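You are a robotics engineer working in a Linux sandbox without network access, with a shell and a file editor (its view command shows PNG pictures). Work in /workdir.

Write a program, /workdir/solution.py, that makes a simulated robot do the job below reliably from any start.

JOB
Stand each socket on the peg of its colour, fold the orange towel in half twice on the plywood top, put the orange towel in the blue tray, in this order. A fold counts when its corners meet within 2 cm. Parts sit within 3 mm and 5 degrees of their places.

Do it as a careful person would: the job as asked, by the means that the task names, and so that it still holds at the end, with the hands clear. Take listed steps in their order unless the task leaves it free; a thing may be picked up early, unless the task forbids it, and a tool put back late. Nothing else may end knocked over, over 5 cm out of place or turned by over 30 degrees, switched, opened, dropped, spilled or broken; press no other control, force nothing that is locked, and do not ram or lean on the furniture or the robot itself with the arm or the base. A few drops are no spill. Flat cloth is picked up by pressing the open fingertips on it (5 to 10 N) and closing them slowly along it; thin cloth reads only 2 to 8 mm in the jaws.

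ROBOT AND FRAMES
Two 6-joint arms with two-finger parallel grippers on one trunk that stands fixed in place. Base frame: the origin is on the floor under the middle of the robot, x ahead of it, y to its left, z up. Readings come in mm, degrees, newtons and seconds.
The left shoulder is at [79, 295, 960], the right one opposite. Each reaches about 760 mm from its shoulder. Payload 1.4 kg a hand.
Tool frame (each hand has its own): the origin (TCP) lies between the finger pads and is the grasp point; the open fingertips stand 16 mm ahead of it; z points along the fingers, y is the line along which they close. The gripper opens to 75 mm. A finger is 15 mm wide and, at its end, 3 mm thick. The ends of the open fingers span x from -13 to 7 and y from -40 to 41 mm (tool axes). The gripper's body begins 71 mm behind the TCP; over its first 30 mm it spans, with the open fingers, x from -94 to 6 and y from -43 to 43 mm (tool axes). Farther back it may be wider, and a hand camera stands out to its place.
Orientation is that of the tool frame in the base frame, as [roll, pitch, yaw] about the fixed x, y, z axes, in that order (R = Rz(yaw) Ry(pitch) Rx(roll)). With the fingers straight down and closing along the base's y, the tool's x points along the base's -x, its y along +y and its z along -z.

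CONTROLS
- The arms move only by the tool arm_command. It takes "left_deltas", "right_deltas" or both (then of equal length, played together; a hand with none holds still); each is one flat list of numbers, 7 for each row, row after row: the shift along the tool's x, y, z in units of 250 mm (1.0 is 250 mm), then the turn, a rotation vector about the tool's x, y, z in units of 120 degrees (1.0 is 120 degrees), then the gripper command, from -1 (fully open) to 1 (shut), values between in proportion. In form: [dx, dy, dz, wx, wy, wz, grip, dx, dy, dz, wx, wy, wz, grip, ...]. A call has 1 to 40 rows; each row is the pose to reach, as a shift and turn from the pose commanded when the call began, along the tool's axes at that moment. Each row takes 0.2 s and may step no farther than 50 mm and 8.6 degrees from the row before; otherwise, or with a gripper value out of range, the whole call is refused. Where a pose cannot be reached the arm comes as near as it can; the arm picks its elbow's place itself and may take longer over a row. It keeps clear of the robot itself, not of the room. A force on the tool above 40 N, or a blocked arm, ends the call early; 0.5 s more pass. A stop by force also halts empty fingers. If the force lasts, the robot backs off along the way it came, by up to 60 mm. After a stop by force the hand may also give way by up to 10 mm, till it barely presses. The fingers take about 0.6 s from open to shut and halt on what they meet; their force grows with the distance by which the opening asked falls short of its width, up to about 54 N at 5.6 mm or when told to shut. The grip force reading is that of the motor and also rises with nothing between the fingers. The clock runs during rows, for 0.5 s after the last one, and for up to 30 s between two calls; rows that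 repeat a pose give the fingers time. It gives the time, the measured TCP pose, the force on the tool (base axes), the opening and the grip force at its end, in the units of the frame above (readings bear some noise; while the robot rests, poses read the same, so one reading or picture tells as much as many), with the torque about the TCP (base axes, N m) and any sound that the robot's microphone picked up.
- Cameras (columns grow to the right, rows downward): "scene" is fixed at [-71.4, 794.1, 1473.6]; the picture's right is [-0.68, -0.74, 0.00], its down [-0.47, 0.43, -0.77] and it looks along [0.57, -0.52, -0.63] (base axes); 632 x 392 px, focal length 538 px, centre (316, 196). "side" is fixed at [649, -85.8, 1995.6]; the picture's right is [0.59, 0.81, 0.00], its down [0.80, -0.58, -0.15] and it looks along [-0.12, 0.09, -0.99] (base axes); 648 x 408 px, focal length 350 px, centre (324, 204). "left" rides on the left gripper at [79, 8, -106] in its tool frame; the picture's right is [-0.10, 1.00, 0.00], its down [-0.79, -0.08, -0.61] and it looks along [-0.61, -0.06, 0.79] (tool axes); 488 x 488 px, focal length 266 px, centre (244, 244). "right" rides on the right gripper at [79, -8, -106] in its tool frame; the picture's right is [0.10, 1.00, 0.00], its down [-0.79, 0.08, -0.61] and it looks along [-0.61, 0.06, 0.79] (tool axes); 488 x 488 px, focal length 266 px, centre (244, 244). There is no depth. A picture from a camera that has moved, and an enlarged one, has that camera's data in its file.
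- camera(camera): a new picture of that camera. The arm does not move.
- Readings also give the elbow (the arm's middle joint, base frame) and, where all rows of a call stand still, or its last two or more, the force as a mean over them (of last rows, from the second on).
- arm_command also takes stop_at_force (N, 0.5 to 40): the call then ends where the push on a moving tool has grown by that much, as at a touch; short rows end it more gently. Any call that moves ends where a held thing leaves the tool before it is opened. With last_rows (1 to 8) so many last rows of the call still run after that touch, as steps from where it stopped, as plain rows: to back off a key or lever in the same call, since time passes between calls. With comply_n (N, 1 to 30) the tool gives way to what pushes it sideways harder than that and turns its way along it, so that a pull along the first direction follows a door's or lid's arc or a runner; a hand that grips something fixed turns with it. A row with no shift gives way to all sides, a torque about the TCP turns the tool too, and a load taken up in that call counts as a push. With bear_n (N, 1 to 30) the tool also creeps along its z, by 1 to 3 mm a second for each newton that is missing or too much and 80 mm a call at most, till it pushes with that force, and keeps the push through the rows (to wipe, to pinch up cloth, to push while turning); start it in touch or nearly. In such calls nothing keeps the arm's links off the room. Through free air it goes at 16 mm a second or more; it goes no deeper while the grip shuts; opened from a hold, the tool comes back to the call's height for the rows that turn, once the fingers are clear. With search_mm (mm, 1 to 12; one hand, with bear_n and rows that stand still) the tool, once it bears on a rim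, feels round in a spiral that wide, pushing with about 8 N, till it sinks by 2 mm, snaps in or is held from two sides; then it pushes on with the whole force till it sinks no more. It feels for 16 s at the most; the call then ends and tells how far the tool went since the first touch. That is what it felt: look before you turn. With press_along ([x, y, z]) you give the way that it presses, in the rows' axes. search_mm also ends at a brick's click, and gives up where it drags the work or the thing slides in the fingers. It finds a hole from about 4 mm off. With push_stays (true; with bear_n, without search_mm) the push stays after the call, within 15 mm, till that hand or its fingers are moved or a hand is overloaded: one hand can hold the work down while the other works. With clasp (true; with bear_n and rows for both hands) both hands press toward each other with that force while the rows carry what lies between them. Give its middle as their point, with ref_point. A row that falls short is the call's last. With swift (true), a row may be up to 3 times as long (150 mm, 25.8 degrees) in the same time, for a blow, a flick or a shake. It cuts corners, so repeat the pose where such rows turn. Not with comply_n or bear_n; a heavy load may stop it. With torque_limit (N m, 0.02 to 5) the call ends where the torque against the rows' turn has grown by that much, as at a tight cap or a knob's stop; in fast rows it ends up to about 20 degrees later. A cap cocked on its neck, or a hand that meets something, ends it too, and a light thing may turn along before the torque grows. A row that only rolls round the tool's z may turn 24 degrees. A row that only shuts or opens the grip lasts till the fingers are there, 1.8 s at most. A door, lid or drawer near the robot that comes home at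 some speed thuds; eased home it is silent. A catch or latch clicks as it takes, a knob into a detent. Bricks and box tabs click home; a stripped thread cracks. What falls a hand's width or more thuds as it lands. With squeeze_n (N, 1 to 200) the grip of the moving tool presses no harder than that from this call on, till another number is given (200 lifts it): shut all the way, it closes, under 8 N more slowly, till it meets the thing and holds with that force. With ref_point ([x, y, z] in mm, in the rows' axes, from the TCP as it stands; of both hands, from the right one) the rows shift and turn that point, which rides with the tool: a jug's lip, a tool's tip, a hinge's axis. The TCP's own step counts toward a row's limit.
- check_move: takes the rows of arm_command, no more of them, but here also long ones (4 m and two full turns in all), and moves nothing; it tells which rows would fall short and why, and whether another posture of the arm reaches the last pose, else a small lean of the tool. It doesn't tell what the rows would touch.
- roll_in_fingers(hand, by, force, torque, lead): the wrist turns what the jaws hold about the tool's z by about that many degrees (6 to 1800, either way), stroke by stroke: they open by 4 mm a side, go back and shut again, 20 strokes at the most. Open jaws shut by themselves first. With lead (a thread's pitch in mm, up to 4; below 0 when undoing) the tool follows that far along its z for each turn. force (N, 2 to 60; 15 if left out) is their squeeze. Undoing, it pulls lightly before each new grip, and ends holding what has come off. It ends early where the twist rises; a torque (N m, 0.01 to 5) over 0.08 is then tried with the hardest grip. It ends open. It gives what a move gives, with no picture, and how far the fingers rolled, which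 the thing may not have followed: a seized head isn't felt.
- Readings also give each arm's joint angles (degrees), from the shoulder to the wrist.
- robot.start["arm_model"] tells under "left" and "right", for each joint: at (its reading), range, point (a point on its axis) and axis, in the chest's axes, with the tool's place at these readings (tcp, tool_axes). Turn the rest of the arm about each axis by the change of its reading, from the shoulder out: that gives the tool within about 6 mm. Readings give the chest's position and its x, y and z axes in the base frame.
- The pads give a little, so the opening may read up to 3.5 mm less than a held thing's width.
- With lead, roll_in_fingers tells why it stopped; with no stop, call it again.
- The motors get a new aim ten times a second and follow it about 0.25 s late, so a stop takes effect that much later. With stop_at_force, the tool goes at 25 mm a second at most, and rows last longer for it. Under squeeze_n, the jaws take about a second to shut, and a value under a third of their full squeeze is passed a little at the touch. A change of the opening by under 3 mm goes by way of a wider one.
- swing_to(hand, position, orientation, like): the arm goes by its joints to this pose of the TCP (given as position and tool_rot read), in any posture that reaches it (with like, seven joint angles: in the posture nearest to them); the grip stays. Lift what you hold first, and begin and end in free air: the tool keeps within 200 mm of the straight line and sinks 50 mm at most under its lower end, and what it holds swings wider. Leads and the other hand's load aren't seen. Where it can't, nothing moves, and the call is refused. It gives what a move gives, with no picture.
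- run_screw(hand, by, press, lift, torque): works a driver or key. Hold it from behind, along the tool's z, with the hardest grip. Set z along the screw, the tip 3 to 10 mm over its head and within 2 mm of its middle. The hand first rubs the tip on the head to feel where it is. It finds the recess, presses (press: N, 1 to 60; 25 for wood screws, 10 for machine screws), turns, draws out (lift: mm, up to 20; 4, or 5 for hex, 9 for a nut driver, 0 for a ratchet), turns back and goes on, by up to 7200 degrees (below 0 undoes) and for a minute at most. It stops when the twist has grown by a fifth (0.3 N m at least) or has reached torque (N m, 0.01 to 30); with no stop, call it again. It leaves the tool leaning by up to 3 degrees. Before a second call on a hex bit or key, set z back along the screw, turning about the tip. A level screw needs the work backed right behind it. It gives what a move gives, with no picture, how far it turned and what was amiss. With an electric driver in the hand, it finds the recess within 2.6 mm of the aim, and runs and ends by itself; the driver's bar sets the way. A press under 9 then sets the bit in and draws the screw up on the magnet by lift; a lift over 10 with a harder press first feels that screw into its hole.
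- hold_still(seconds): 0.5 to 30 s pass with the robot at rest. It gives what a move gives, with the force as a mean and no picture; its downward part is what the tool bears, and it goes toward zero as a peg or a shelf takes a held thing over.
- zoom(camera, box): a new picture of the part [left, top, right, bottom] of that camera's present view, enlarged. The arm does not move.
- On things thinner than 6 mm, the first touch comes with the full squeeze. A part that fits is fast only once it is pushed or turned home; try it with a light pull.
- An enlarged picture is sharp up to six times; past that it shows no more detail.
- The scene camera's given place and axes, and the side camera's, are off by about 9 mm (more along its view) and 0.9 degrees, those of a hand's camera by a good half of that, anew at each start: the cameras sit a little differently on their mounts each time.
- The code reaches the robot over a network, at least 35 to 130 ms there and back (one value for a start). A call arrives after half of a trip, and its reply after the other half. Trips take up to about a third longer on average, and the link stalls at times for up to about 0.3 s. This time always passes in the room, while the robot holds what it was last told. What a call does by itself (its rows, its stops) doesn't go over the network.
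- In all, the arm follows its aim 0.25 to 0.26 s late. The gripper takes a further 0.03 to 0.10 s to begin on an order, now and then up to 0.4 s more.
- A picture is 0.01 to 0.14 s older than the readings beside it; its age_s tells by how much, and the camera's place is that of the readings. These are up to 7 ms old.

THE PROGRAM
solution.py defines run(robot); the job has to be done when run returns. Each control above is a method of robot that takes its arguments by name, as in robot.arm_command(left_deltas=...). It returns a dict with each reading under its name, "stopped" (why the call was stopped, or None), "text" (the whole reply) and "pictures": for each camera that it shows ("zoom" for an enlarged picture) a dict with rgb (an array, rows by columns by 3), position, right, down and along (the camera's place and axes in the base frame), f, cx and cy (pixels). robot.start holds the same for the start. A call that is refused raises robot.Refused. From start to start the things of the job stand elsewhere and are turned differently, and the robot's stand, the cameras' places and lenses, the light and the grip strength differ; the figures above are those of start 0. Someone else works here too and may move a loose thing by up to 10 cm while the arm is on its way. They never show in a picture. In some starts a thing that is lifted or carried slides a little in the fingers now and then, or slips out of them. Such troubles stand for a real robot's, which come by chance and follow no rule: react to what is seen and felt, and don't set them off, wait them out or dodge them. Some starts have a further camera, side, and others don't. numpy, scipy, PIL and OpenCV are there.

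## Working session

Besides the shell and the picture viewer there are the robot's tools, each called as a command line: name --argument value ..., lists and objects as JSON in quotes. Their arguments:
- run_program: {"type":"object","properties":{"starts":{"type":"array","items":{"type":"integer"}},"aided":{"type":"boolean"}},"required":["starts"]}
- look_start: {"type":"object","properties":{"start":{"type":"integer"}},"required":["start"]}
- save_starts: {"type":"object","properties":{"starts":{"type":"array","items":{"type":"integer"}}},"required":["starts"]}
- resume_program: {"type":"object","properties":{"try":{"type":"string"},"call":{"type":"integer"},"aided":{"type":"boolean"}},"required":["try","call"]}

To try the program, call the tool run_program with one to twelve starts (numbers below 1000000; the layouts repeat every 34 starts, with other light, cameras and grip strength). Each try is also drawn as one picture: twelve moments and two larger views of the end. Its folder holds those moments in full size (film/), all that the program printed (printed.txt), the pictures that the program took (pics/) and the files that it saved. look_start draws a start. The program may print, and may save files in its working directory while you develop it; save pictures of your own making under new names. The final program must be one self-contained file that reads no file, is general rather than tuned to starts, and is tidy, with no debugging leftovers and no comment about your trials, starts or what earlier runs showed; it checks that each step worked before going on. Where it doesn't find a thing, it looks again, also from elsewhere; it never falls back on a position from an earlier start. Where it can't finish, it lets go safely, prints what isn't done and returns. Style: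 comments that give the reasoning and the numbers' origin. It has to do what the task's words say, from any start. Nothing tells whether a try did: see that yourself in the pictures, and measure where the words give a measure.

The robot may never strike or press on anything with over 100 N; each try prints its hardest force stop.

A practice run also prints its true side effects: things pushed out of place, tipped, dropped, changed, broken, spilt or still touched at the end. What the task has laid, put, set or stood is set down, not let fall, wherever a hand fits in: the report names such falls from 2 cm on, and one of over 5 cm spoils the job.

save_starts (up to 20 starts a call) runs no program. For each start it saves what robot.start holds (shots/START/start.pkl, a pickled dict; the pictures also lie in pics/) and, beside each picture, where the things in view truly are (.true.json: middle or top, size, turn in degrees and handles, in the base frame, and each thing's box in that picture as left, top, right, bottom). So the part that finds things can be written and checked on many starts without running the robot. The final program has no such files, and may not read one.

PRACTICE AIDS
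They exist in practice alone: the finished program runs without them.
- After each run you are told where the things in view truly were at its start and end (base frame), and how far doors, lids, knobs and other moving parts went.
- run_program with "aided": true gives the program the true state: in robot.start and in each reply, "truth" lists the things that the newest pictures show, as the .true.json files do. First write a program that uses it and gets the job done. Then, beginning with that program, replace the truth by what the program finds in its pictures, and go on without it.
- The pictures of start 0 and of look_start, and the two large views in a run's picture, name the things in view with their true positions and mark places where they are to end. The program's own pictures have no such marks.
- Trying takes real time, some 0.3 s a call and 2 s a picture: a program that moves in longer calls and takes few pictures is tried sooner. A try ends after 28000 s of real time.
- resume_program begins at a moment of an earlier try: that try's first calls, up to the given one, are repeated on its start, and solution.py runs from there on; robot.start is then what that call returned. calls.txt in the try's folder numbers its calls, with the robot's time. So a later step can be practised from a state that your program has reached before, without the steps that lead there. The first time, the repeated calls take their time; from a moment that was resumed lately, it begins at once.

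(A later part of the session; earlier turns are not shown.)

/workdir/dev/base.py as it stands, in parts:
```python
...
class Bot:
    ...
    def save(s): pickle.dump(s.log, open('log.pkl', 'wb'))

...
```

View /workdir/runs/029_start253/film.png

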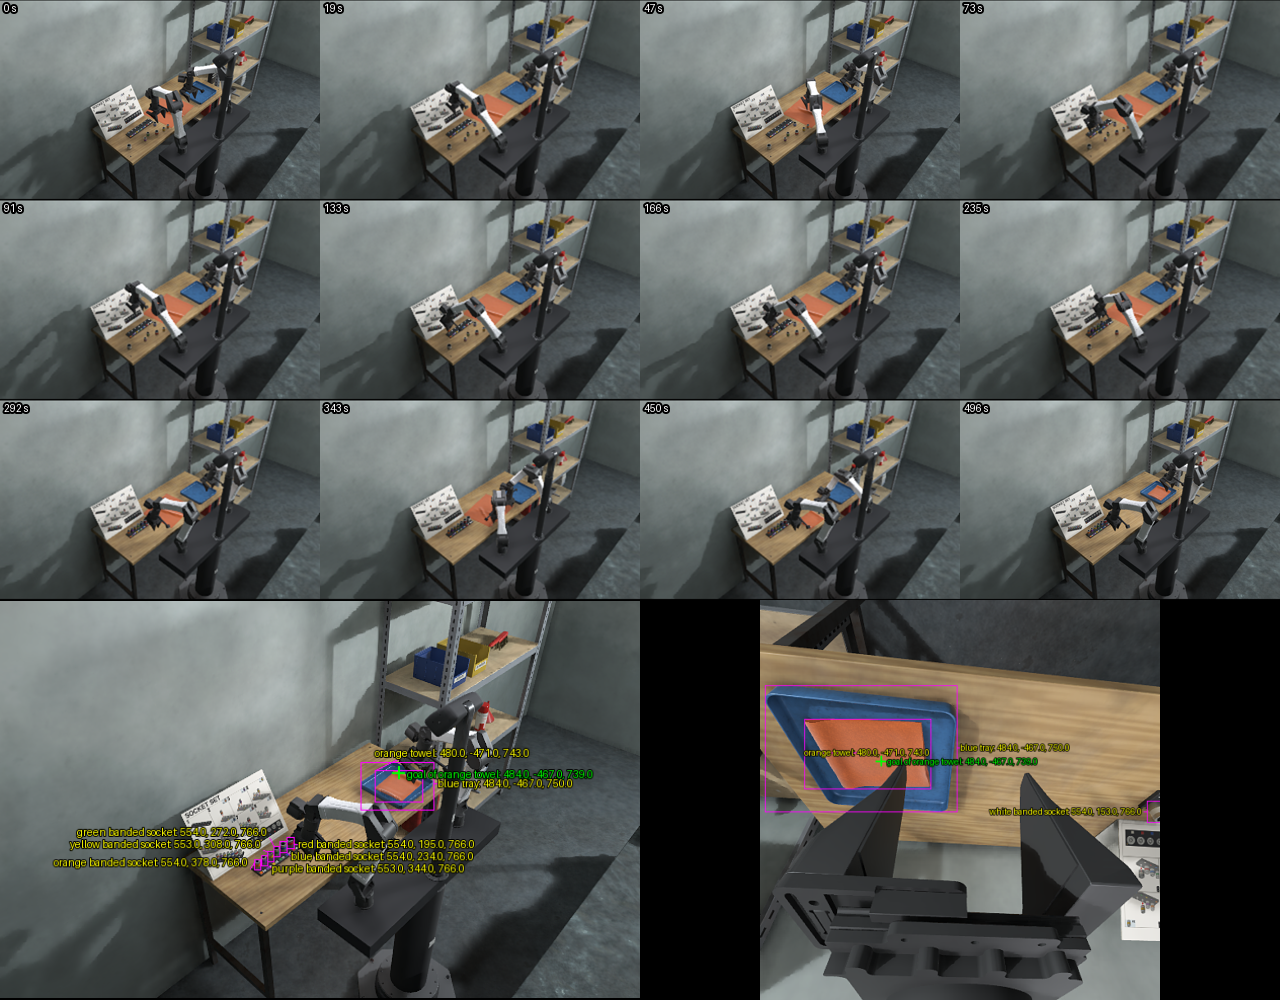

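```bash
cd /workdir; sed -n 620,1130p solution.py
```

```text
CLOTH = np.array([.45, -.8, .35], np.float32)           # high on the towel, near zero on wood


def corner_pixels(view):
    """Corners of the flat towel: where two straight edges with wood outside meet squarely."""
    outline = largest_patch(cloth_mask(view))
    if outline is None:
        return []
    polygon = cv2.approxPolyDP(outline.astype(np.float32), 3, True)[:, 0]
    corners, wood, found = view.cast(polygon, TABLE + 1), wood_mask(view).astype(np.float32), []
    for k, corner in enumerate(corners):
        sides = corners[[(k + 1) % len(corners), k - 1]] - corner
        ways = unit(sides)
        if abs(ways[0] @ ways[1]) > .35 or length(sides).min() < 25:
            continue
        lines = []
        for side, way, inward in zip(sides, ways, ways[::-1]):
            points = corner + np.outer(np.linspace(5, min(70, length(side) - 3), 24), way)
            pixels, normals, good = view.edges(points, way, -inward, CLOTH, 5)
            good &= view.sample(wood, pixels + 3.5 * normals) > .5
            if good.sum() >= 14:
                dx, dy, x, y = cv2.fitLine(pixels[good].astype(np.float32), cv2.DIST_L1, 0, .01, .01).ravel()
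                line = np.array([dy, -dx, dx * y - dy * x])
                if (abs(pixels[good] @ line[:2] + line[2]) < .8).sum() >= 13:
                    lines.append(line)
        if len(lines) == 2:
            crossing = np.cross(*lines)
            found.append(crossing[:2] / crossing[2])
    return found


def corner_near(view, guess, outward, reach=50):
    """The towel's farthest point along `outward` within `reach` of `guess`, or None if
    neither wood nor the tray lies beyond that point, so that a finger may hide the rest."""
    outline = largest_patch(cloth_mask(view))
    if outline is None:
        return None
    places = view.cast(outline, guess[2])
    places = places[length(places - guess) < reach]
    if len(places) < 30:
        return None
    corner = places[np.argmax(places @ outward)]
    around = view.project([corner + 7 * turn(angle * Z) @ outward for angle in range(-90, 91, 20)])
    bare = (wood_mask(view) | tray_mask(view)).astype(np.float32)
    bare = cv2.morphologyEx(bare, cv2.MORPH_CLOSE, np.ones((7, 7)))
    return corner if view.sample(bare, around).mean() > .75 and view.shows(view.project(corner)) else None


FINGERTIPS = np.array([[5.5, -39.3, 15.5], [5.5, 39.3, 15.5]])


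def fingertip_pixels(view):
    """The two open fingertips as seen against the towel, or None."""
    place, axes = view.arm.true_pose(view.joints, view.way)
    warmth, per_mm, found = view.rgb[..., 0] - view.rgb[..., 2], view.f / 145, []
    grid = np.stack(np.meshgrid(np.arange(-13, 13, .15), np.arange(-13, 16, .15)), -1)
    for guess in view.project(place + FINGERTIPS @ axes.T):
        pixels = guess + grid * per_mm
        patch = view.sample(warmth, pixels, cv2.INTER_CUBIC)
        behind = np.percentile(patch, 70)
        outline = largest_patch(patch < behind / 2)
        if behind < 35 or outline is None:
            return None
        top = outline[:, 1].min()
        tip = outline[outline[:, 1] < top + 8, 0]
        if top < 3 or outline[:, 1].max() < len(grid) - 2 or np.ptp(tip) > 45:
            return None
        found.append(pixels[int(top), int(round(tip.mean()))])
    return np.array(found)


# ---------------------------------------------------------------- moving and looking

def between(first, second, share):
    """The pose this share of the way from one pose to another."""
    return (first[0] + share * (second[0] - first[0]),
            turn(share * turn_vector(second[1] @ first[1].T)) @ first[1])


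def steps_between(first, second, mm, degrees):
    return int(max(length(second[0] - first[0]) / mm,
                   length(turn_vector(second[1] @ first[1].T)) / degrees)) + 1


def gentle(tracks):
    """The same joint tracks, {arm: rows}, slowed so that the soft arm is not left swinging:
    no more than 4.5 degrees a row in shoulder and elbow, and eased in and out."""
    strides = np.max([abs(np.diff(track, axis=0))[:, :3].max(1) for track in tracks.values()], 0)
    clock = np.r_[0, np.cumsum(np.maximum(strides / 4.5, 1))]
    times = np.linspace(0, clock[-1], int(clock[-1] + 1.9))
    times = np.sort(np.r_[times, np.array([1 / 3, clock[-1] - 1 / 3])[strides[[0, -1]] > 1.5]])
    return {arm: np.transpose([np.interp(times, clock, angles) for angles in np.transpose(track)])
            for arm, track in tracks.items()}


def as_deltas(origin, rows):
    """Rows of (place, axes, grip) in arm_command's form, from the commanded pose `origin`."""
    start, frame = origin[:2]
    return [float(value) for place, axes, grip in rows for value in
            (*frame.T @ (place - start) / 250, *turn_vector(frame.T @ axes) / 120, grip)]


def grip_for(opening):
    return float(np.clip(1 - 2 * opening / 75, -1, 1))


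class Rig:
    """The robot, commanded in true poses."""

    def __init__(self, robot):
        self.robot = robot
        self.left, self.right = self.arms = [Arm(robot.start, name) for name in ("left", "right")]
        self.fixed = [name for name in ("scene", "side") if name in robot.start["pictures"]]

    def send(self, aims, grips=None, **options):
        """Play lists of joint aims, {arm: aims}, of equal length. Gives why it stopped, or None."""
        poses = {arm: [arm.forward(arm.aim)] for arm in aims}
        for number, row in enumerate(zip(*aims.values())):
            ends = {arm: (poses[arm][-1], arm.forward(aim)[:2]) for arm, aim in zip(aims, row)}
            count = max(steps_between(*pair, 48, 8.2) for pair in ends.values())    # a row's limits
            for arm, pair in ends.items():
                arm.grip = grips[number] if grips else arm.grip
                poses[arm] += [(*between(*pair, (k + 1) / count), arm.grip) for k in range(count)]
        for first in range(0, len(poses[arm]) - 1, 40):
            deltas = {}
            for arm, chain in poses.items():
                origin, *rows = chain[first:first + 41]
                deltas[arm.name + "_deltas"] = as_deltas(origin, rows)
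            reply = self.robot.arm_command(**deltas, **options)
            for arm in self.arms:
                arm.read(reply)
            if reply["stopped"]:
                break
        for arm in self.arms:           # a stop resets the command of both arms
            arm.aim = arm.joints if reply["stopped"] else aims.get(arm, [arm.aim])[-1]
        return reply["stopped"]

    def follow(self, paths, step=35, free=True):
        """Move through lists of true poses, {arm: poses}, at `step` mm a row.

        Each joint's aim leads by its friction. After a move through `free` air, what is
        left over corrects that figure, and the next move starts from where the arm is.
        """
        tracks = {arm: [arm.joints - PLAY * arm.way] for arm in paths}
        last = {arm: arm.pose() for arm in paths}
        for row in zip(*paths.values()):
            count = max(steps_between(last[arm], pose, step, min(6.5, step / 2.5))
                        for arm, pose in zip(paths, row))
            for arm, pose in zip(paths, row):
                for k in range(count):          # the joints bridge what is out of reach on the way
                    place, axes = between(last[arm], pose, (k + 1) / count)
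                    joints = arm.joints_for(place, axes, tracks[arm][-1])[0]
                    near = length(arm.true_pose(joints, 0)[0] - place) < 20
                    tracks[arm].append(joints if near else tracks[arm][-1])
                if not near:
                    raise Trouble(f"the {arm.name} arm does not reach far enough")
                last[arm] = pose
        return self.play(gentle(tracks), free)

    def play(self, tracks, free):
        aims, before = {arm: [] for arm in tracks}, {arm: arm.way for arm in tracks}
        for arm, track in tracks.items():
            for earlier, joints in zip(track, track[1:]):
                arm.way = np.clip(arm.way + (joints - earlier) / .05, -1, 1)
                aims[arm].append(joints + (arm.friction + PLAY) * arm.way)
        stopped = self.send(aims)
        if free and not stopped:
            for arm, track in tracks.items():
                short = np.clip(track[-1] + PLAY * arm.way - arm.joints, -.6, .6)
                arm.friction = np.clip(arm.friction + .08 * short * (arm.way - before[arm]),
                                       .4 * FRICTION, 1.7 * FRICTION)
                off = arm.joints + arm.friction * arm.way - arm.aim
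                arm.aim = arm.aim + off - np.clip(.35 * off, -.2, .2)   # that part is chance
        return stopped

    def move(self, arm, place, axes, step=35, free=True):
        return self.follow({arm: [(place, axes)]}, step, free)

    def settle(self, arm, place, axes, within):
        """Bring the tool to `within` mm of a pose, ready to go straight down from it.

        Friction is only predictable in a joint that has just moved. So every joint steps
        back a little and runs up to its angle from the side that it will go on from.
        """
        goal = arm.joints_for(place, axes, arm.joints)[0]
        onward = arm.joints_for(place - 10 * Z, axes, goal)[0] - goal
        back = goal - np.where(onward < -.02, -1, 1) * [.3, .5, .5, .6, .5, .5]
        for _ in range(3):
            track = [arm.joints - PLAY * arm.way, back, back, (back + goal) / 2, goal]
            if self.play({arm: track}, True) or length((arm.pose()[0] - place) * [1, 1, .5]) < within:
                return

    def can_reach(self, arm, place, axes):
        """Whether the joints reach this pose and the robot's own body leaves room for it."""
        joints, reached = arm.joints_for(place, axes, margin=5)
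        deltas = as_deltas(arm.forward(arm.aim), [(*arm.forward(joints)[:2], arm.grip)])
        return reached and "fall short" not in self.robot.check_move(**{arm.name + "_deltas": deltas})["text"]

    def press(self, arm, newtons):
        """Bear down where the tool stands.

        A deeper aim would make the soft wrist skid. Instead each joint is aimed off by
        just the angle at which its spring gives its share of the force.
        """
        torque = -newtons * np.degrees(arm.forward(arm.joints)[2][2]) / 1000
        arm.way = np.clip(torque / STIFFNESS / arm.friction, -1, 1)
        aim = arm.joints + torque / STIFFNESS + arm.friction * arm.way
        self.send({arm: [(arm.aim + aim) / 2, aim, aim]})

    def open_to(self, openings, rows=3, **options):
        """Set the fingers, {arm: mm}, and leave the arms' aims as they are."""
        for arm, opening in openings.items():
            arm.grip = grip_for(opening)
        return self.send({arm: [arm.aim] * rows for arm in openings}, **options)

    def picture(self, arm, at, zoom):
        if at is None:
            return self.robot.camera(camera=arm.name)["pictures"][arm.name]
        whole = View(self.robot.start["pictures"][arm.name], arm)
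        half = whole.size / 2 / zoom
        middle = np.clip(whole.project(at), half, whole.size - half)
        box = [int(round(edge)) for edge in (*middle - half, *middle + half)]
        return self.robot.zoom(camera=arm.name, box=box)["pictures"]["zoom"]

    def look(self, arm, at=None, zoom=1):
        """A hand camera's view, enlarged round the point `at` if one is given. A camera
        that is not where the last reading put it is still swinging, so it looks again."""
        for _ in range(3):
            picture, (place, axes, _) = self.picture(arm, at, zoom), arm.forward(arm.joints)
            if length(place + axes @ arm.lens - picture["position"]) < 1.2:
                break
            arm.read(self.robot.hold_still(seconds=.7))
        return View(picture, arm)

    def rest_pose(self, arm):
        """High over the table's front, on the arm's own side, clear of everything."""
        return at_height(arm.base + 220 * X + 30 * arm.side * Y, TABLE + 235), hand_axes(0, 15)

    def rest(self, *arms):
        self.follow({arm: [self.rest_pose(arm)] for arm in arms})

    def view_pose(self, arm, target, distance, lean, swing=0, roll=0, above=24):
        """A pose that shows `target` so many degrees above the picture's middle, clear of
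        the fingers. A hand that leans more reaches farther, so it leans as it must."""
        lens, lens_axes = arm.mount()
        sight = lens_axes @ turn(above * X) @ Z
        for nearer in (1, .85, .7):
            for more in (0, 5, 10, -5, 15, -10, 20, 25, 30, 40):
                axes = hand_axes(bearing(target - arm.base) + swing, lean + more, roll)
                place = target - axes @ (lens + nearer * distance * sight)
                if place[0] > 200 and place[2] > TABLE + 85 and arm.reaches(place, axes):
                    return place, axes
        return self.rest_pose(arm)

    def look_at(self, arm, target, distance, lean, swing=0, roll=0, above=24, zoom=1):
        self.move(arm, *self.view_pose(arm, target, distance, lean, swing, roll, above))
        return self.look(arm, target if zoom > 1 else None, zoom)


# ---------------------------------------------------------------- calibration

# How large Arm.errors tend to be. The hand's 2 to 6 degrees arise in the wrist.
ERROR_SPREAD = np.array([.3, .3, .3, 2.5, 1.5, 3.5, 7, 4, 7, .35, .35, .35, 3])


def calibrate(arm, tips, sightings, rail=None):
    """Fit the arm's errors so that all its views agree on what lies on the table.

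    `tips` is a view with its fingertip pixels, which tie the camera to the fingers.
    `sightings` are (view, {name: pixel}); a name is ("label", k) on the rail, or
    (kind, k, z) for a point of unknown place at the height z. Gives the rail and the
    typical misfit in standard deviations.
    """
    casts = {}
    for view, seen in sightings:
        for name in seen:
            if name[0] != "label":
                casts.setdefault(name, []).append(view.cast(seen[name], name[2])[:2])
    x = np.r_[arm.errors, rail.pose if rail else np.zeros(3),
              np.ravel([np.median(points, 0) for points in casts.values()])]

    def unpack(v):
        arm.set_errors(v[:13])
        places = {name: at_height(xy, name[2]) for name, xy in zip(casts, v[16:].reshape(-1, 2))}
        return {**places, **{("label", k): p for k, p in enumerate(Rail(v[13:16]).labels)}}

    def misfit(view, seen, places, nudge=0):
        pose = arm.camera(view.joints + nudge, view.way)
        return (view.project([places[name] for name in seen], pose) - list(seen.values())).ravel()

    # Besides 0.5 px on each point, each view has about 0.12 degrees of chance in each joint.
    weights, places = [], unpack(x)
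    for view, seen in sightings:
        chance = np.array([misfit(view, seen, places, .12 * e) - misfit(view, seen, places) for e in np.eye(6)])
        values, vectors = np.linalg.eigh(chance.T @ chance + .25 * np.eye(2 * len(seen)))
        weights.append(vectors / np.sqrt(values) @ vectors.T)

    def residuals(v):
        places = unpack(v)
        return np.concatenate([w @ misfit(*s, places) for w, s in zip(weights, sightings)] + [
            (tips[0].project(FINGERTIPS, arm.mount()) - tips[1]).ravel() * 400 / tips[0].f])
    for scale in (100, 8, 4):           # ever less say for outliers, such as a point that was moved
        x = robust_fit(residuals, x, lambda v: v[:13] / ERROR_SPREAD / scale, scale, 3)
    return Rail(x[13:16]), np.percentile(abs(residuals(x)), 85)


# ---------------------------------------------------------------- first look round

def look_round(rig, arm):
    """Views of the table: first the fixed cameras', then this hand's as it sweeps it."""
    for name in rig.fixed:
        yield View(rig.robot.camera(camera=name)["pictures"][name])
    for reach in (480, 560, 380):
        for heading in (0, 35, -30):
            target = at_height(arm.base + reach * turn(-arm.side * heading * Z) @ X, TABLE)
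            yield rig.look_at(arm, target, 400, 20)


def find_roughly(rig, arm, mask_of, area, name):
    """The middle of the patch that has about this area, to a few cm."""
    best = None, 0
    for view in look_round(rig, arm):
        best = max(best, footprint([view], mask_of, TABLE), key=lambda patch: patch[1])
        if best[1] > .7 * area:
            break
    if best[1] < .2 * area:
        raise Trouble(f"the {name} is nowhere to be seen")
    return middle_of(best[0])


def see_fingertips(rig, arm, towel):
    """The fingertips against the towel. Two views must agree, as a sheen can look like one."""
    rig.open_to({arm: 75})
    seen = []
    for distance, swing in ((340, 0), (310, 15), (310, -15), (280, 30), (280, -30), (260, 0)):
        rig.move(arm, *rig.view_pose(arm, towel, distance, 10, swing, above=7))
        place, axes = arm.pose()
        view = rig.look(arm, place + axes @ FINGERTIPS.mean(0), 2)
        pixels = fingertip_pixels(view)
        if pixels is not None:
            if any(abs(pixels - view.centre - earlier).max() < 2.5 for earlier in seen):
                return view, pixels
            seen.append(pixels - view.centre)
    raise Trouble(f"the {arm.name} fingertips cannot be made out")


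def name_corners(view, known):
    """The towel's corners in a view, named after the nearest of those seen so far."""
    seen = {}
    for pixel in corner_pixels(view):
        place = view.cast(pixel, TABLE + 1.5)
        if not known or length(np.array(known) - place).min() > 120:
            known.append(place)
        seen["corner", int(length(np.array(known) - place).argmin()), TABLE + 1.5] = pixel
    return seen


def sight_towel(rig, arm, towel):
    """The towel's corners from many sides: sightings for `calibrate`, and no rail."""
    views = [rig.look_at(arm, towel, distance, lean, swing * arm.side, 0, 20)
             for distance, lean, swing in ((400, 20, -25), (420, 25, 30), (440, 0, 0))]
    near, known = towel + [-150, 170 * arm.side, 0], []         # about the nearest corner
    for distance, lean, roll in ((330, 0, 0), (220, 25, 0), (220, 0, -50), (210, 0, 70)):
        views.append(rig.look_at(arm, near, distance, lean, 0, roll * arm.side))
    return [(view, name_corners(view, known)) for view in views], None


def find_rail(rig, arm):
    for view in look_round(rig, arm):
        labels = find_labels(view)
        if labels:
            view = rig.look_at(arm, rail_from(view, labels).labels[3], 340, 15)
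            labels = find_labels(view)
        if len(labels) >= 5:
            return rail_from(view, labels)
    raise Trouble("the peg rail is nowhere to be seen")


def sight_rail(rig, arm):
    """The rail's labels from many sides: sightings for `calibrate`, and the rail roughly."""
    rail, sightings = find_rail(rig, arm), []
    # The two rolled views are kept apart: rolling from one to the other would stretch the arm.
    for label, distance, lean, swing, roll, above in (
            (3, 340, 15, 0, 0, 24), (3, 270, 10, 0, 45, 24), (1, 210, 25, -25, 0, 24),
            (5, 210, 25, 25, 0, 24), (3, 270, 10, 0, -45, 24), (5, 330, 25, 25, 0, 12),
            (1, 330, 25, -25, 0, 12)):
        view = rig.look_at(arm, rail.labels[label], distance, lean, swing, roll, above)
        sightings.append((view, {("label", k): pixel for k, pixel in find_labels(view).items()}))
    return sightings, rail


def get_ready(rig, arm):
    """Calibrate an arm where it needs to be most exact: the left one on the rail, the right
    one on the towel. Gives the rail and the towel's middle."""
    for limit in 1.2, 2, 4:             # a sound fit is off by under one standard deviation
        arm.set_errors(np.zeros(13))
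        towel = find_roughly(rig, arm, cloth_mask, TOWEL_AREA, "towel")
        tips = see_fingertips(rig, arm, towel)
        sightings, rail = sight_rail(rig, arm) if arm is rig.left else sight_towel(rig, arm, towel)
        sightings = [(view, seen) for view, seen in sightings if seen]
        rail, misfit = calibrate(arm, tips, sightings, rail)
        if len(sightings) >= 4 and misfit < limit:
            return rail, towel
    raise Trouble(f"the {arm.name} hand's pictures do not agree with each other")


# ---------------------------------------------------------------- handling cloth

def touch_down(rig, arm, tip, axes, opening):
    """Bring the open fingertips straight down to `tip`. Tells whether they got there, for
    an arm stops short without a word where it would come too near the other one."""
    place, axes = tip_pose(arm, tip, axes)
    arm.grip = grip_for(opening)
    rig.move(arm, place + 24 * Z, axes, 25)
    rig.settle(arm, place + 22 * Z, axes, 2.5)
    rig.move(arm, place - Z, axes, 6, False)
    return length(arm.pose()[0] - place) < 12


def pinch(rig, arm, tip, axes, opening, newtons, drift=(0, 0, 0)):
    """Press the open fingertips down round `tip` and shut them slowly, raising a pleat, while
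    the hand moves by `drift`. Gives the thickness of what they hold."""
    if not touch_down(rig, arm, at_height(tip, TABLE), axes, opening):
        return 0
    sideways = np.linalg.solve(arm.forward(arm.joints)[2], np.r_[drift, 0, 0, 0]) / opening
    for _ in range(4):                  # a pleat that gives way ends the call and the push with it
        rig.press(arm, newtons)
        openings = [*np.arange(arm.width - 3.2, 0, -3.2), 0, 0]
        aims = [arm.aim + sideways * (arm.width - mm) for mm in openings]
        if not rig.send({arm: aims}, grips=[grip_for(mm) for mm in openings]):
            break
    return arm.width


def scoop(rig, arm, edge, inward, tilt):
    """Slide one finger under a folded edge, which bulges, and shut the other onto it.

    That takes all layers flat, where a pleat would shift them. Gives their thickness.
    """
    along = np.cross(inward, Z)
    axes, opening = turn(tilt * along) @ hand_axes(bearing(along), 0), 50
    tip = at_height(edge - 12 * inward, TABLE) + (opening / 2 + 2) * axes[:, 1]
    arm.grip = grip_for(opening)
    rig.move(arm, *tip_pose(arm, tip + 70 * Z, axes))
    if not touch_down(rig, arm, tip, axes, opening):
        return 0
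    rig.press(arm, 2)                   # to feel the table; a finger that went on pressing would jam
    place, axes = arm.pose()
    rig.follow({arm: [(place - Z + reach * inward, axes) for reach in (0, 36)]}, 5, False)
    openings = np.linspace(opening, 0, 9)[[*range(1, 9), 8, 8]]
    rig.send({arm: [arm.aim] * len(openings)}, grips=[grip_for(mm) for mm in openings])
    rig.open_to({arm: 0}, 2)
    return arm.width


# ---------------------------------------------------------------- setting the sockets

GRIP_HEIGHT = 33        # of the TCP over a socket's foot: the pads then cover its upper half
# Where to look for loose sockets, from the rail's middle, and from how far: first in front
# of it, then round about, then more closely.
SURVEY = ((-115, -80, 330), (-115, 160, 330), (-220, 40, 330), (-130, 320, 330), (-130, -240, 330),
          (0, 130, 300), (0, -110, 300), (-50, 0, 230), (-140, 110, 230), (-140, -60, 230))
CARRY = 47              # a carried socket clears the loose ones, and falls no farther if it slips
SPARE = np.array([8, 0, 5])             # room kept toward the robot's body for the arm's errors
# The hand's parts that dip when it leans (tool frame): the body's edges and the camera.
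HAND = np.array([[-94, y, z] for y in (-60, -20, 20, 60) for z in (-71, -115)] + [[95, 0, -106]])
# Leans before and after standing a socket up, with its top away from the hand (1) or toward it.
SWINGS = ((1, (-27, 42)), (-1, (38, -31)))
UPRIGHT, FALLEN, FLIPPED = range(3)


def anchor(view, rail):
    """Correct a view's camera by the labels that it shows."""
    labels = {k: label_middle(view, rail.labels[k], rail.axes)
              for k in np.flatnonzero(view.shows(view.project(rail.labels)))}
    labels = {k: pixel for k, pixel in labels.items() if pixel is not None}
    if labels:
        def pose(v):
            place, axes = view.arm.camera(view.joints + v[:6], view.way)
            return place + v[6:], axes

        def misfit(v):
            return (view.project(rail.labels[list(labels)], pose(v)) - list(labels.values())).ravel()
        fit = np.zeros(9)
        for scale in (5, .6):
            fit = robust_fit(misfit, fit, lambda v: v / np.repeat([.15, .7], [6, 3]), scale, 3)
        view.place, view.axes = pose(fit)


class Sockets:
    """Takes the sockets from the table to their pegs."""

    def __init__(self, rig, arm, rail):
        self.rig, self.arm, self.rail = rig, arm, rail
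        self.loose = {}                 # colour index: the point of the table under the socket
        self.posture, self.seated = {}, set()
        self.doubted = []               # (index, posture, point) that a close look did not bear out
        self.used = []                  # (index, heading) at which a fallen socket was laid down
        self.foot = self.axis = None    # of the socket in the hand, in the tool's frame

    def missing(self):
        return [index for index in range(len(COLOURS)) if index not in self.seated]

    def doubt(self, index):
        self.doubted.append((index, self.posture[index], self.loose[index]))

    def finds(self, view, middle):
        """What may be missing sockets in a view: colour index, posture, point and score."""
        seated = self.rail.pegs[list(self.seated)]
```

```bash
cd /workdir; ls runs/029_start253/pics | head -120 | tr '\n' ' '; echo; grep -n hold_still runs/029_start253/calls.txt | tr '\n' ';'
```

```text
000_left.json 000_left.png 000_right.json 000_right.png 000_scene.json 000_scene.png 000_side.json 000_side.png 002_scene.json 002_scene.png 003_side.json 003_side.png 007_zoom.json 007_zoom.png 009_zoom.json 009_zoom.png 010_scene.json 010_scene.png 011_side.json 011_side.png 013_left.json 013_left.png 016_left.json 016_left.png 018_left.json 018_left.png 020_left.json 020_left.png 023_left.json 023_left.png 025_left.json 025_left.png 028_left.json 028_left.png 030_left.json 030_left.png 033_left.json 033_left.png 034_scene.json 034_scene.png 035_side.json 035_side.png 039_zoom.json 039_zoom.png 041_zoom.json 041_zoom.png 042_scene.json 042_scene.png 043_side.json 043_side.png 045_left.json 045_left.png 048_left.json 048_left.png 050_left.json 050_left.png 052_left.json 052_left.png 055_left.json 055_left.png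 057_left.json 057_left.png 060_left.json 060_left.png 062_left.json 062_left.png 065_left.json 065_left.png 066_scene.json 066_scene.png 067_side.json 067_side.png 071_zoom.json 071_zoom.png 073_zoom.json 073_zoom.png 075_zoom.json 075_zoom.png 076_scene.json 076_scene.png 077_side.json 077_side.png 079_left.json 079_left.png 082_left.json 082_left.png 084_left.json 084_left.png 086_left.json 086_left.png 089_left.json 089_left.png 091_left.json 091_left.png 093_left.json 093_left.png 096_left.json 096_left.png 098_left.json 098_left.png 101_left.json 101_left.png 103_left.json 103_left.png 106_left.json 106_left.png 109_zoom.json 109_zoom.png 111_zoom.json 111_zoom.png 119_zoom.json 119_zoom.png 127_zoom.json 127_zoom.png 129_zoom.json 129_zoom.png 134_zoom.json 134_zoom.png 137_zoom.json 137_zoom.png 
63:63 83.0 s hold_still;77:77 98.9 s hold_still;94:94 123.5 s hold_still;109:109 145.0 s hold_still;
```

```bash
cd /workdir; cat dev/mk.sh dev/final.sh; cat dev/sh.py | head -40; python - <<'E'
from PIL import Image
import glob
fs=[f for f in sorted(glob.glob('runs/029_start253/pics/*.png')) if ('left' in f or 'zoom' in f) and 0<int(f.split('/')[-1][:3])<107]
print(len(fs))
W=7
im=Image.new('RGB',(W*260,((len(fs)+W-1)//W)*260))
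from PIL import ImageDraw
for k,f in enumerate(fs):
    p=Image.open(f).resize((260,260)); ImageDraw.Draw(p).text((3,3),f.split('/')[-1],fill=(255,255,0))
    im.paste(p,((k%W)*260,(k//W)*260))
im.save('view/cal253.png')
E
```

```text
#!/bin/bash
# usage: mk.sh experiment.py
cd /workdir; cat src/[a-y]_*.py dev/dbg.py dev/$1 > solution.py; python3 -m py_compile solution.py; date
#!/bin/bash
cd /workdir; cat src/[a-y]_*.py | grep -v '#D$' > solution.py; python3 -m py_compile solution.py; grep -nE "VAR|note\(|gaps\(|tw\(|SPY|#D|open\(" solution.py; wc solution.py; date
# usage: sh.py cols scale run:sel ...   (sel: python slice/list on the logged views)
exec(open('/workdir/dev/lib.py').read())
import sys
ims=[]
for a in sys.argv[3:]:
    d,sel=a.split('=')
    L=pickle.load(open(glob.glob(f'/workdir/runs/{d}/log.pkl')[0],'rb'))[1]
    if sel[0]=='n':
        lo,hi=map(int,sel[1:].split('-')); L=[l for l in L if lo<=l['n']<=hi]
    else: L=[L[i] for i in eval(f'np.r_[{sel}]')]
    for l in L:
        im=np.ascontiguousarray(l['picture']['rgb'][:,:,::-1]); 
        if im.shape[1]>488: im=cv2.resize(im,None,fx=488/im.shape[1],fy=488/im.shape[1],interpolation=cv2.INTER_AREA)
        cv2.putText(im,f"{d[4:]} {l['n']}",(3,20),0,.7,(0,255,255),2); ims.append(im)
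tile(ims,int(sys.argv[1]),sc=float(sys.argv[2]))
37
```

View /workdir/view/cal253.png

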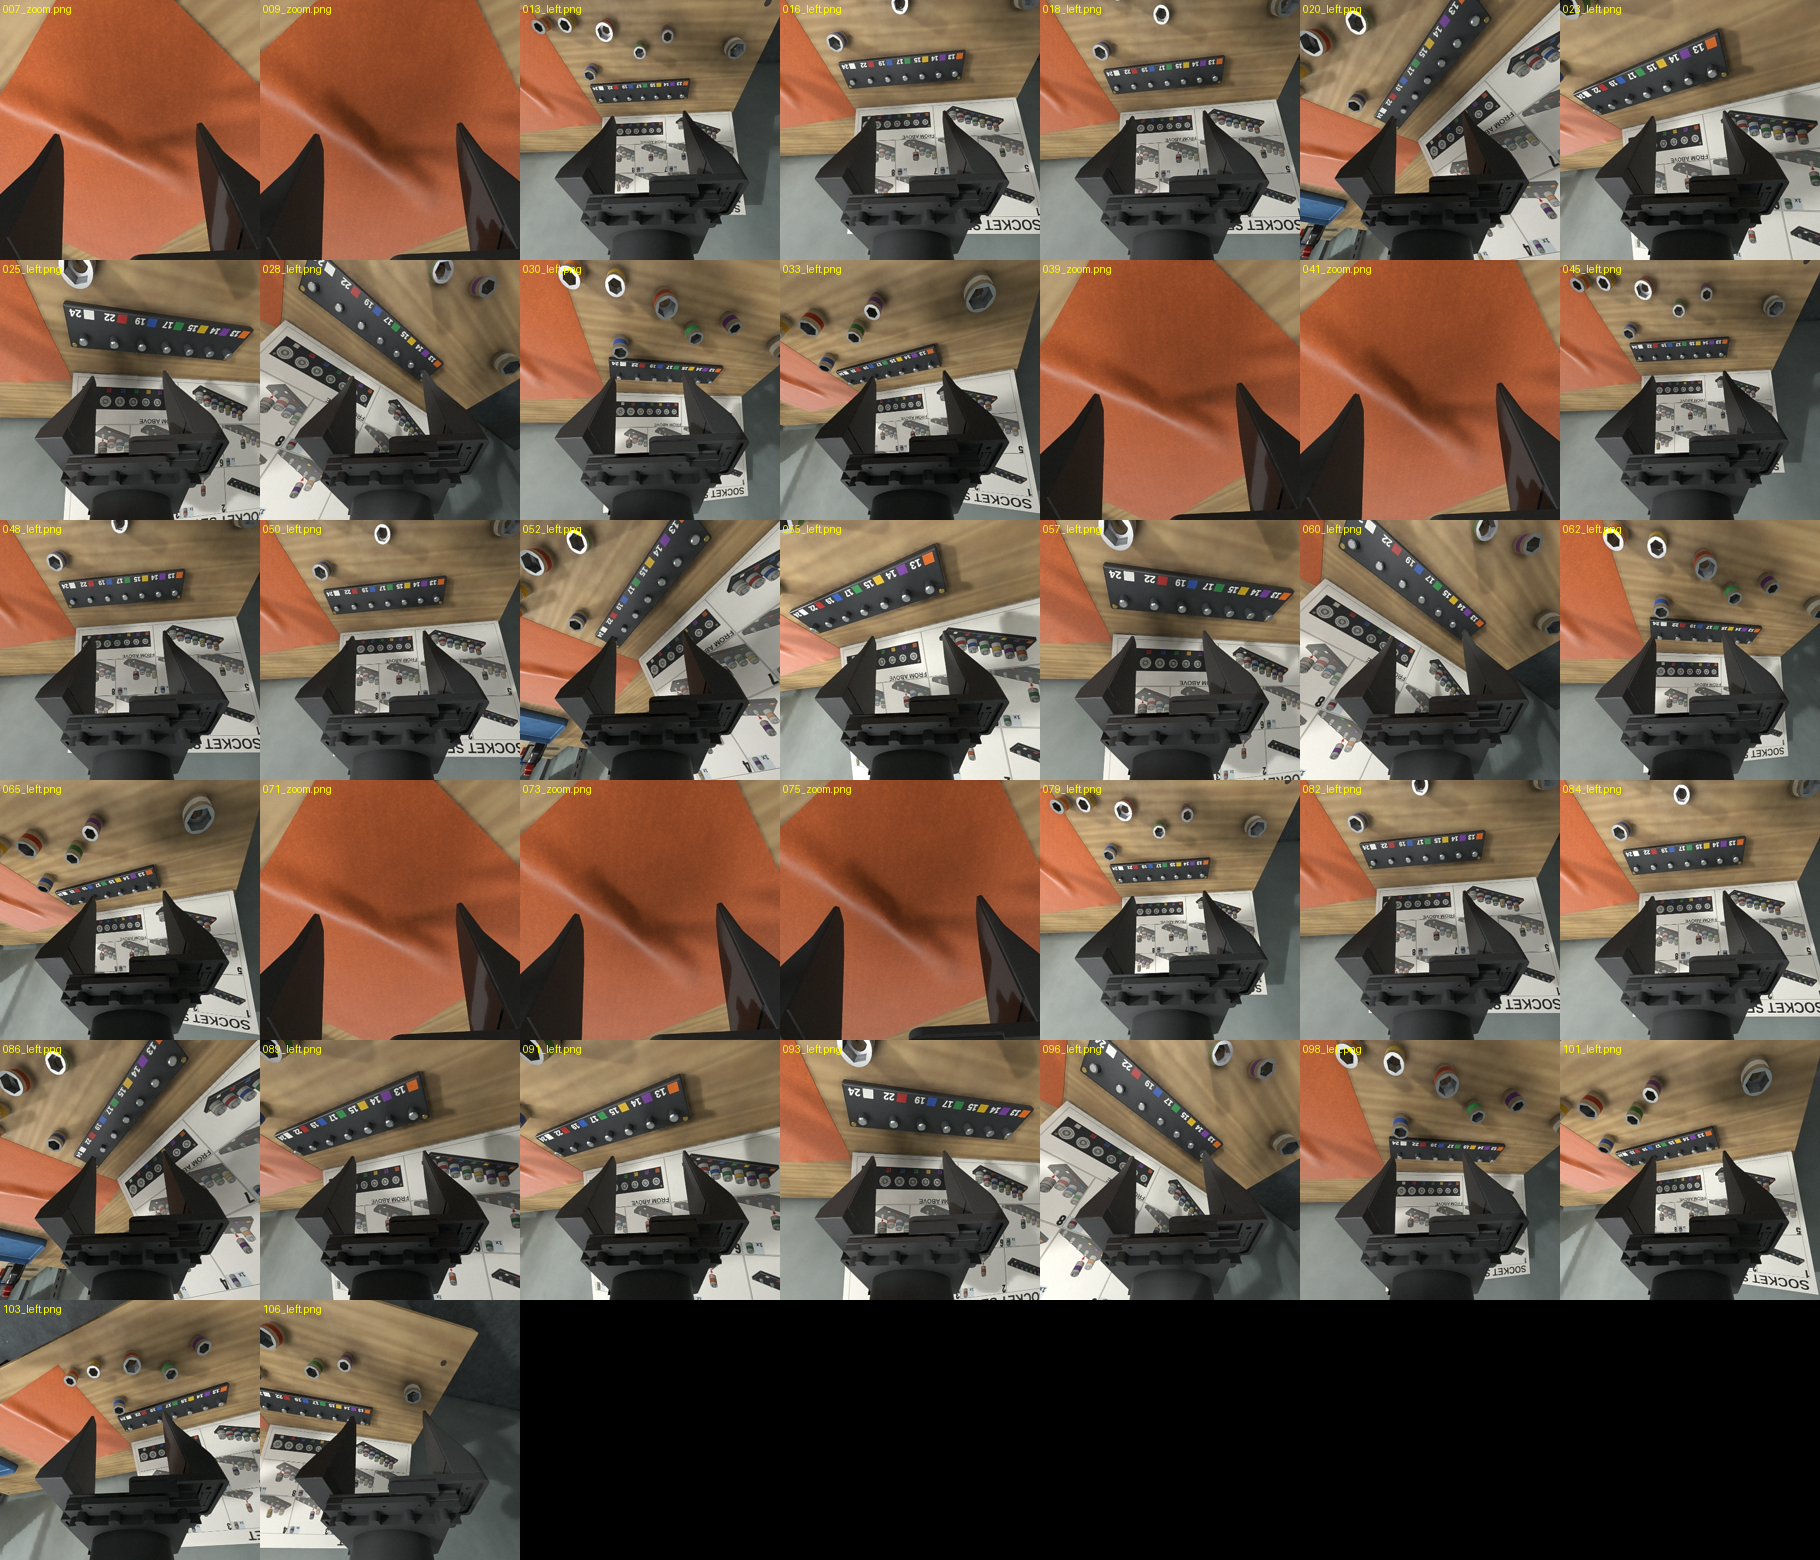

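```bash
cd /workdir; cat dev/e17.py; cat dev/dbg.py; grep -n "#D" src/*.py | cut -c1-220 | head -60; bash dev/mk.sh e17.py
```

```text
_run=run
def run(robot):
    s=spy(robot); quiet(); print(0,{})
    try: _run(s)
    finally: dump()
import pickle
LOG=[]; CALLS=[]
class Spy:
    def __init__(s,robot): s.r=robot; s.start=robot.start; s.Refused=robot.Refused; s.last=robot.start; s.n=0; s.tr={}; s.note(robot.start)
    def note(s,r):
        for t in r.get('truth') or []: s.tr[t['name']]=t
    def __getattr__(s,k):
        def f(**kw):
            r=getattr(s.r,k)(**kw); s.n+=1; s.note(r)
            if 't' in r: s.last=r
            CALLS.append((s.n,k,kw,{a:b for a,b in r.items() if a not in('pictures','truth')}))
            if r.get('stopped'): print('  [%d %s]'%(s.n,r['stopped'][11:].replace('; the commanded pose is now the measured one','')))
            return r
        return f
_vi=View.__init__
def _init(self,picture,arm=None):
    _vi(self,picture,arm)
    if not any(picture is p for p in SPY.start['pictures'].values()):
        LOG.append(dict(n=SPY.n,picture=picture,place=self.place,axes=self.axes,arm=arm and arm.name,joints=arm and arm.joints.copy(),way=arm and arm.way.copy(),errors=arm and arm.errors.copy(),width=arm and arm.width,pose=arm and arm.pose(),truth=dict(SPY.tr)))
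View.__init__=_init
np.set_printoptions(precision=1,suppress=True,linewidth=200)
def spy(robot):
    global SPY
    SPY=Spy(robot); return SPY
def dump(): pickle.dump((SPY.start,LOG),open('log.pkl','wb')); pickle.dump(CALLS,open('calls.pkl','wb'))
def snap(at,half=120,cam='scene'):
    v=View(SPY.start['pictures'][cam]); u=v.project(np.array(at,float)); h=half*v.f/length(v.place-at)
    hh=np.array([h*1.6,h]); u=np.clip(u,hh,v.size-hh)
    View(SPY.zoom(camera=cam,box=[int(x) for x in (*(u-hh),*(u+hh))])['pictures']['zoom'])
def own():
    SPY.hold_still(seconds=0.5); t=SPY.tr['orange towel']; return np.array(t['own_corners'])
def tw(tag):
    c=own(); t=SPY.tr['orange towel']; print(SPY.n,tag,c.astype(int).tolist(),t.get('lies_open'),t.get('top_z'),{k:v for k,v in t.items() if k not in('name','centre','corners','own_corners','lies_open','top_z','box')}); return c
def note(*a): print(SPY.n,*[round(float(x),2) if isinstance(x,(float,np.floating)) else x for x in a])
def tsock(k):
    t=SPY.tr.get(COLOURS[k]+' banded socket'); return np.array(t['centre'])-19*Z if t else np.zeros(3)
_spy=spy
def spy(robot):
    global TRAIL
    s=_spy(robot); t=s.tr.get('plywood top'); TRAIL=np.array([t['top'][0]-26,t['top'][1]+342,0]) if t else np.zeros(3)
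    return s
def tw(tag):
    if 'orange towel' in SPY.tr: c=own(); print(SPY.n,tag,c.astype(int).tolist(),SPY.tr['orange towel'].get('top_z'))
def gaps(tag,pairs):
    if 'orange towel' in SPY.tr:
        c=own(); t=SPY.tr['orange towel']; print(SPY.n,'GAP',tag,*[(c[a]-c[b]).astype(int) for a,b in pairs],c[3].astype(int),t.get('lies_open'),t.get('top_z'))
def ttray():
    t=SPY.tr.get('blue tray'); return (np.array(t.get('top') or t['centre']),t['yaw']) if t else (np.zeros(3),0)
def quiet():
    import sys,builtins
    f=open('out.txt','w'); p=builtins.print
    globals()['print']=lambda *a,**k:p(*a,file=f,flush=True,**k)
def layout():
    return int(np.argmin(length(np.array([[354, 391, 580, -20], [438, 337, 630, 30], [388, 375, 630, 30], [325, 280, 530, -20], [489, 423, 630, 30], [442, 241, 580, -20], [476, 207, 630, -70], [367, 231, 580, -120], [468, 206, 580, -20], [365, 467, 530, 80], [400, 396, 580, -20], [264, 437, 480, 30], [371, 387, 580, -20], [316, 132, 530, -120], [444, 333, 580, -70], [375, 100, 580, -70], [403, 542, 530, -20], [473, 525, 580, 30], [429, 282, 530, 30], [301, 406, 480, -20], [276, 151, 480, -20], [457, 336, 580, 30], [360, 418, 530, -70], [321, 343, 530, 30], [402, 138, 580, -70], [402, 518, 480, 30], [466, 400, 580, -70], [468, 282, 630, -70], [432, 196, 580, -120], [321, 479, 480, -20], [518, 356, 630, -70], [445, 84, 580, -120], [349, 224, 530, -20], [352, 437, 580, 30]])-[*SPY.tr['orange banded socket']['centre'][:2],*SPY.tr['plywood top']['top'][:2]])))
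def lay_down(S,index,heading,flip):
    # practice only: put a socket on its side
    rig,arm=S.rig,S.arm; foot=S.loose[index]; a,b=(-20,40) if flip else (38,-22)
    for h in sorted(range(-90,91,15),key=abs):
        if S.has_room(index,foot+28*Z,hand_axes(h,a)):
            spot,h2=S.free_place(index,heading,[b]); A,B=hand_axes(h,a),hand_axes(h2,b)
            S.shift_fallen(index,(foot+28*Z,A),(spot+(RADIUS[index]*.87+1)*Z+B@A.T@(28*Z),B)); return
    note('cannot lay',index)
src/e_rig.py:161:            note('swinging', length(place + axes @ arm.lens - picture["position"]))  #D
src/f_survey.py:96:        note('rail' if arm is rig.left else 'cal', [len(s[1]) for s in sightings], arm.errors, misfit)  #D
src/g_cloth.py:11:    note('  at', arm.pose()[0] - place)  #D
src/g_cloth.py:23:        note('  touch', tip_of(arm) - at_height(tip, TABLE), arm.pose()[1][2, 1] * 57, arm.force)  #D
src/g_cloth.py:28:    note('  pinch', arm.name, arm.width, tip_of(arm) - at_height(tip, TABLE))  #D
src/g_cloth.py:46:    note('scoop0', tilt, np.degrees(np.arcsin(axes[2, :2])), tip_of(arm) - tip, arm.force)  #D
src/g_cloth.py:48:    note('scoop1', tip_of(arm) - tip, arm.force)  #D
src/g_cloth.py:52:    note('  pinch', arm.name, arm.width, tip_of(arm) - tip)  #D
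src/h_sockets.py:80:        note('survey', number, {k: p for k, p in self.posture.items() if p}, {k: (int(length((p - tsock(k))[:2])), round(float(scores[k]), 1)) for k, p in self.loose.items()})  #D
src/h_sockets.py:121:        note(COLOURS[index], 'held', arm.width, axes.T @ (foot + GRIP_HEIGHT * Z - place), round(agree, 2))  #D
src/h_sockets.py:151:        note('  hover', axes.T @ (foot - place) - self.foot, axis[:2] * 57, round(best[2], 2), over)  #D
src/h_sockets.py:185:            note('  down', arm.pose()[0] + axes @ self.foot - seat, arm.force)  #D
src/h_sockets.py:215:        note('  seat', foot - peg, round(agree, 2), tsock(index) - [*TRAIL[:2], 0] - PEG_Y[index] * Y)  #D
src/h_sockets.py:259:        note('  fallen held', arm.width, arm.pose()[0] - first[0], arm.force)  #D
src/h_sockets.py:267:                note('  fallen put', arm.width, arm.pose()[0] - second[0], arm.force)  #D
src/h_sockets.py:280:        note('  swing', lean, spot, heading)  #D
src/h_sockets.py:294:        note('fallen', index, score, foot, axis, tsock(index) + 19 * Z)  #D
src/h_sockets.py:313:                    note('  shift', leans, spot, heading)  #D
src/h_sockets.py:327:        note('flipped', index, head - tsock(index))  #D
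src/h_sockets.py:383:        note('check', self.seated)  #D
src/i_towel.py:46:        note('towel', self.sides.round())  #D
src/i_towel.py:92:                note('  far', arm.name, arm.width, None if corner is None else corner - corners[arm])  #D
src/i_towel.py:102:        note('  laid', *[tip_of(arm) - at_height(h[0], TABLE) for arm, h in hands.items()]); tw('laid')  #D
src/i_towel.py:167:        gaps('fold1', ((0, 3), (1, 2)))  #D
src/i_towel.py:174:        note('  left behind', view.sample(cloth_mask(view).astype(np.float32), view.project(points)).mean())  #D
src/i_towel.py:191:            note('  corner', None if corner is None else corner - corners[2])  #D
src/i_towel.py:199:                    note('  w', arm.width); tw('lifted')  #D
src/i_towel.py:206:                gaps('missed', ((0, 3), (1, 2)))  #D
src/i_towel.py:220:        gaps('fold2', ((0, 3), (1, 3), (2, 3)))  #D
src/i_towel.py:230:        note('tray', at_height(centre, TABLE) - ttray()[0], np.ptp(outline @ axes, axis=0), wrap(yaw - ttray()[1], 90))  #D
src/i_towel.py:241:                note('room', outside(tray, body).min())  #D
src/i_towel.py:259:        gaps('pinched', ((0, 3), (1, 3), (2, 3)))  #D
src/i_towel.py:266:            gaps('rim', ((0, 3), (1, 3), (2, 3)))  #D
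src/i_towel.py:268:            note('  w', arm.width)  #D
src/i_towel.py:282:            gaps('end', ((0, 3), (1, 3), (2, 3))); note('inside', outside(tray, corners))  #D
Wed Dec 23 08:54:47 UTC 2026
```

run_program --starts '[253]'

```text
start 253: the program ran to its end; ended at 487 s after 310 calls; force stops 0; side effects: none; picture: runs/030_start253/film.png
truly, at the start (base frame, mm): orange banded socket middle [375.0, 99.0, 754.0], turned 15.0 degrees; purple banded socket middle [406.0, 336.0, 754.0], turned 24.0 degrees; yellow banded socket middle [376.0, 149.0, 754.0], turned -79.0 degrees; green banded socket middle [432.0, 279.0, 754.0], turned 164.0 degrees; blue banded socket middle [473.0, 156.0, 754.0], turned -162.0 degrees; red banded socket middle [391.0, 218.0, 754.0], turned 33.0 degrees; white banded socket middle [440.0, 475.0, 754.0], turned -9.0 degrees; orange towel middle [530.0, -85.0, 736.0], its own corners [[350.0, 79.0, 736.0], [395.0, -288.0, 736.0], [710.0, -250.0, 736.0], [664.0, 117.0, 736.0]], 99% lying open; plywood top top [580.0, -70.0, 735.0], turned -90.0 degrees; blue tray top [484.0, -467.0, 739.0], turned -91.0 degrees; socket set leaflet middle [734.0, 335.0, 868.0], turned -90.0 degrees; blue tray middle [484.0, -467.0, 750.0], turned -91.0 degrees
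truly, at the end (base frame, mm): orange banded socket middle [554.0, 379.0, 766.0], turned 43.0 degrees; purple banded socket middle [554.0, 344.0, 766.0], turned 22.0 degrees; yellow banded socket middle [554.0, 309.0, 766.0], turned -70.0 degrees; green banded socket middle [554.0, 272.0, 766.0], turned 164.0 degrees; blue banded socket middle [555.0, 234.0, 766.0], turned -151.0 degrees; red banded socket middle [554.0, 195.0, 766.0], turned 41.0 degrees; white banded socket middle [554.0, 153.0, 766.0], turned -51.0 degrees; orange towel middle [483.0, -472.0, 743.0], its own corners [[553.0, -379.0, 742.0], [552.0, -376.0, 743.0], [553.0, -379.0, 746.0], [553.0, -380.0, 740.0]], 26% lying open; plywood top top [580.0, -70.0, 735.0], turned -90.0 degrees; blue tray top [484.0, -467.0, 739.0], turned -91.0 degrees; blue tray middle [484.0, -467.0, 750.0], turned -91.0 degrees
```

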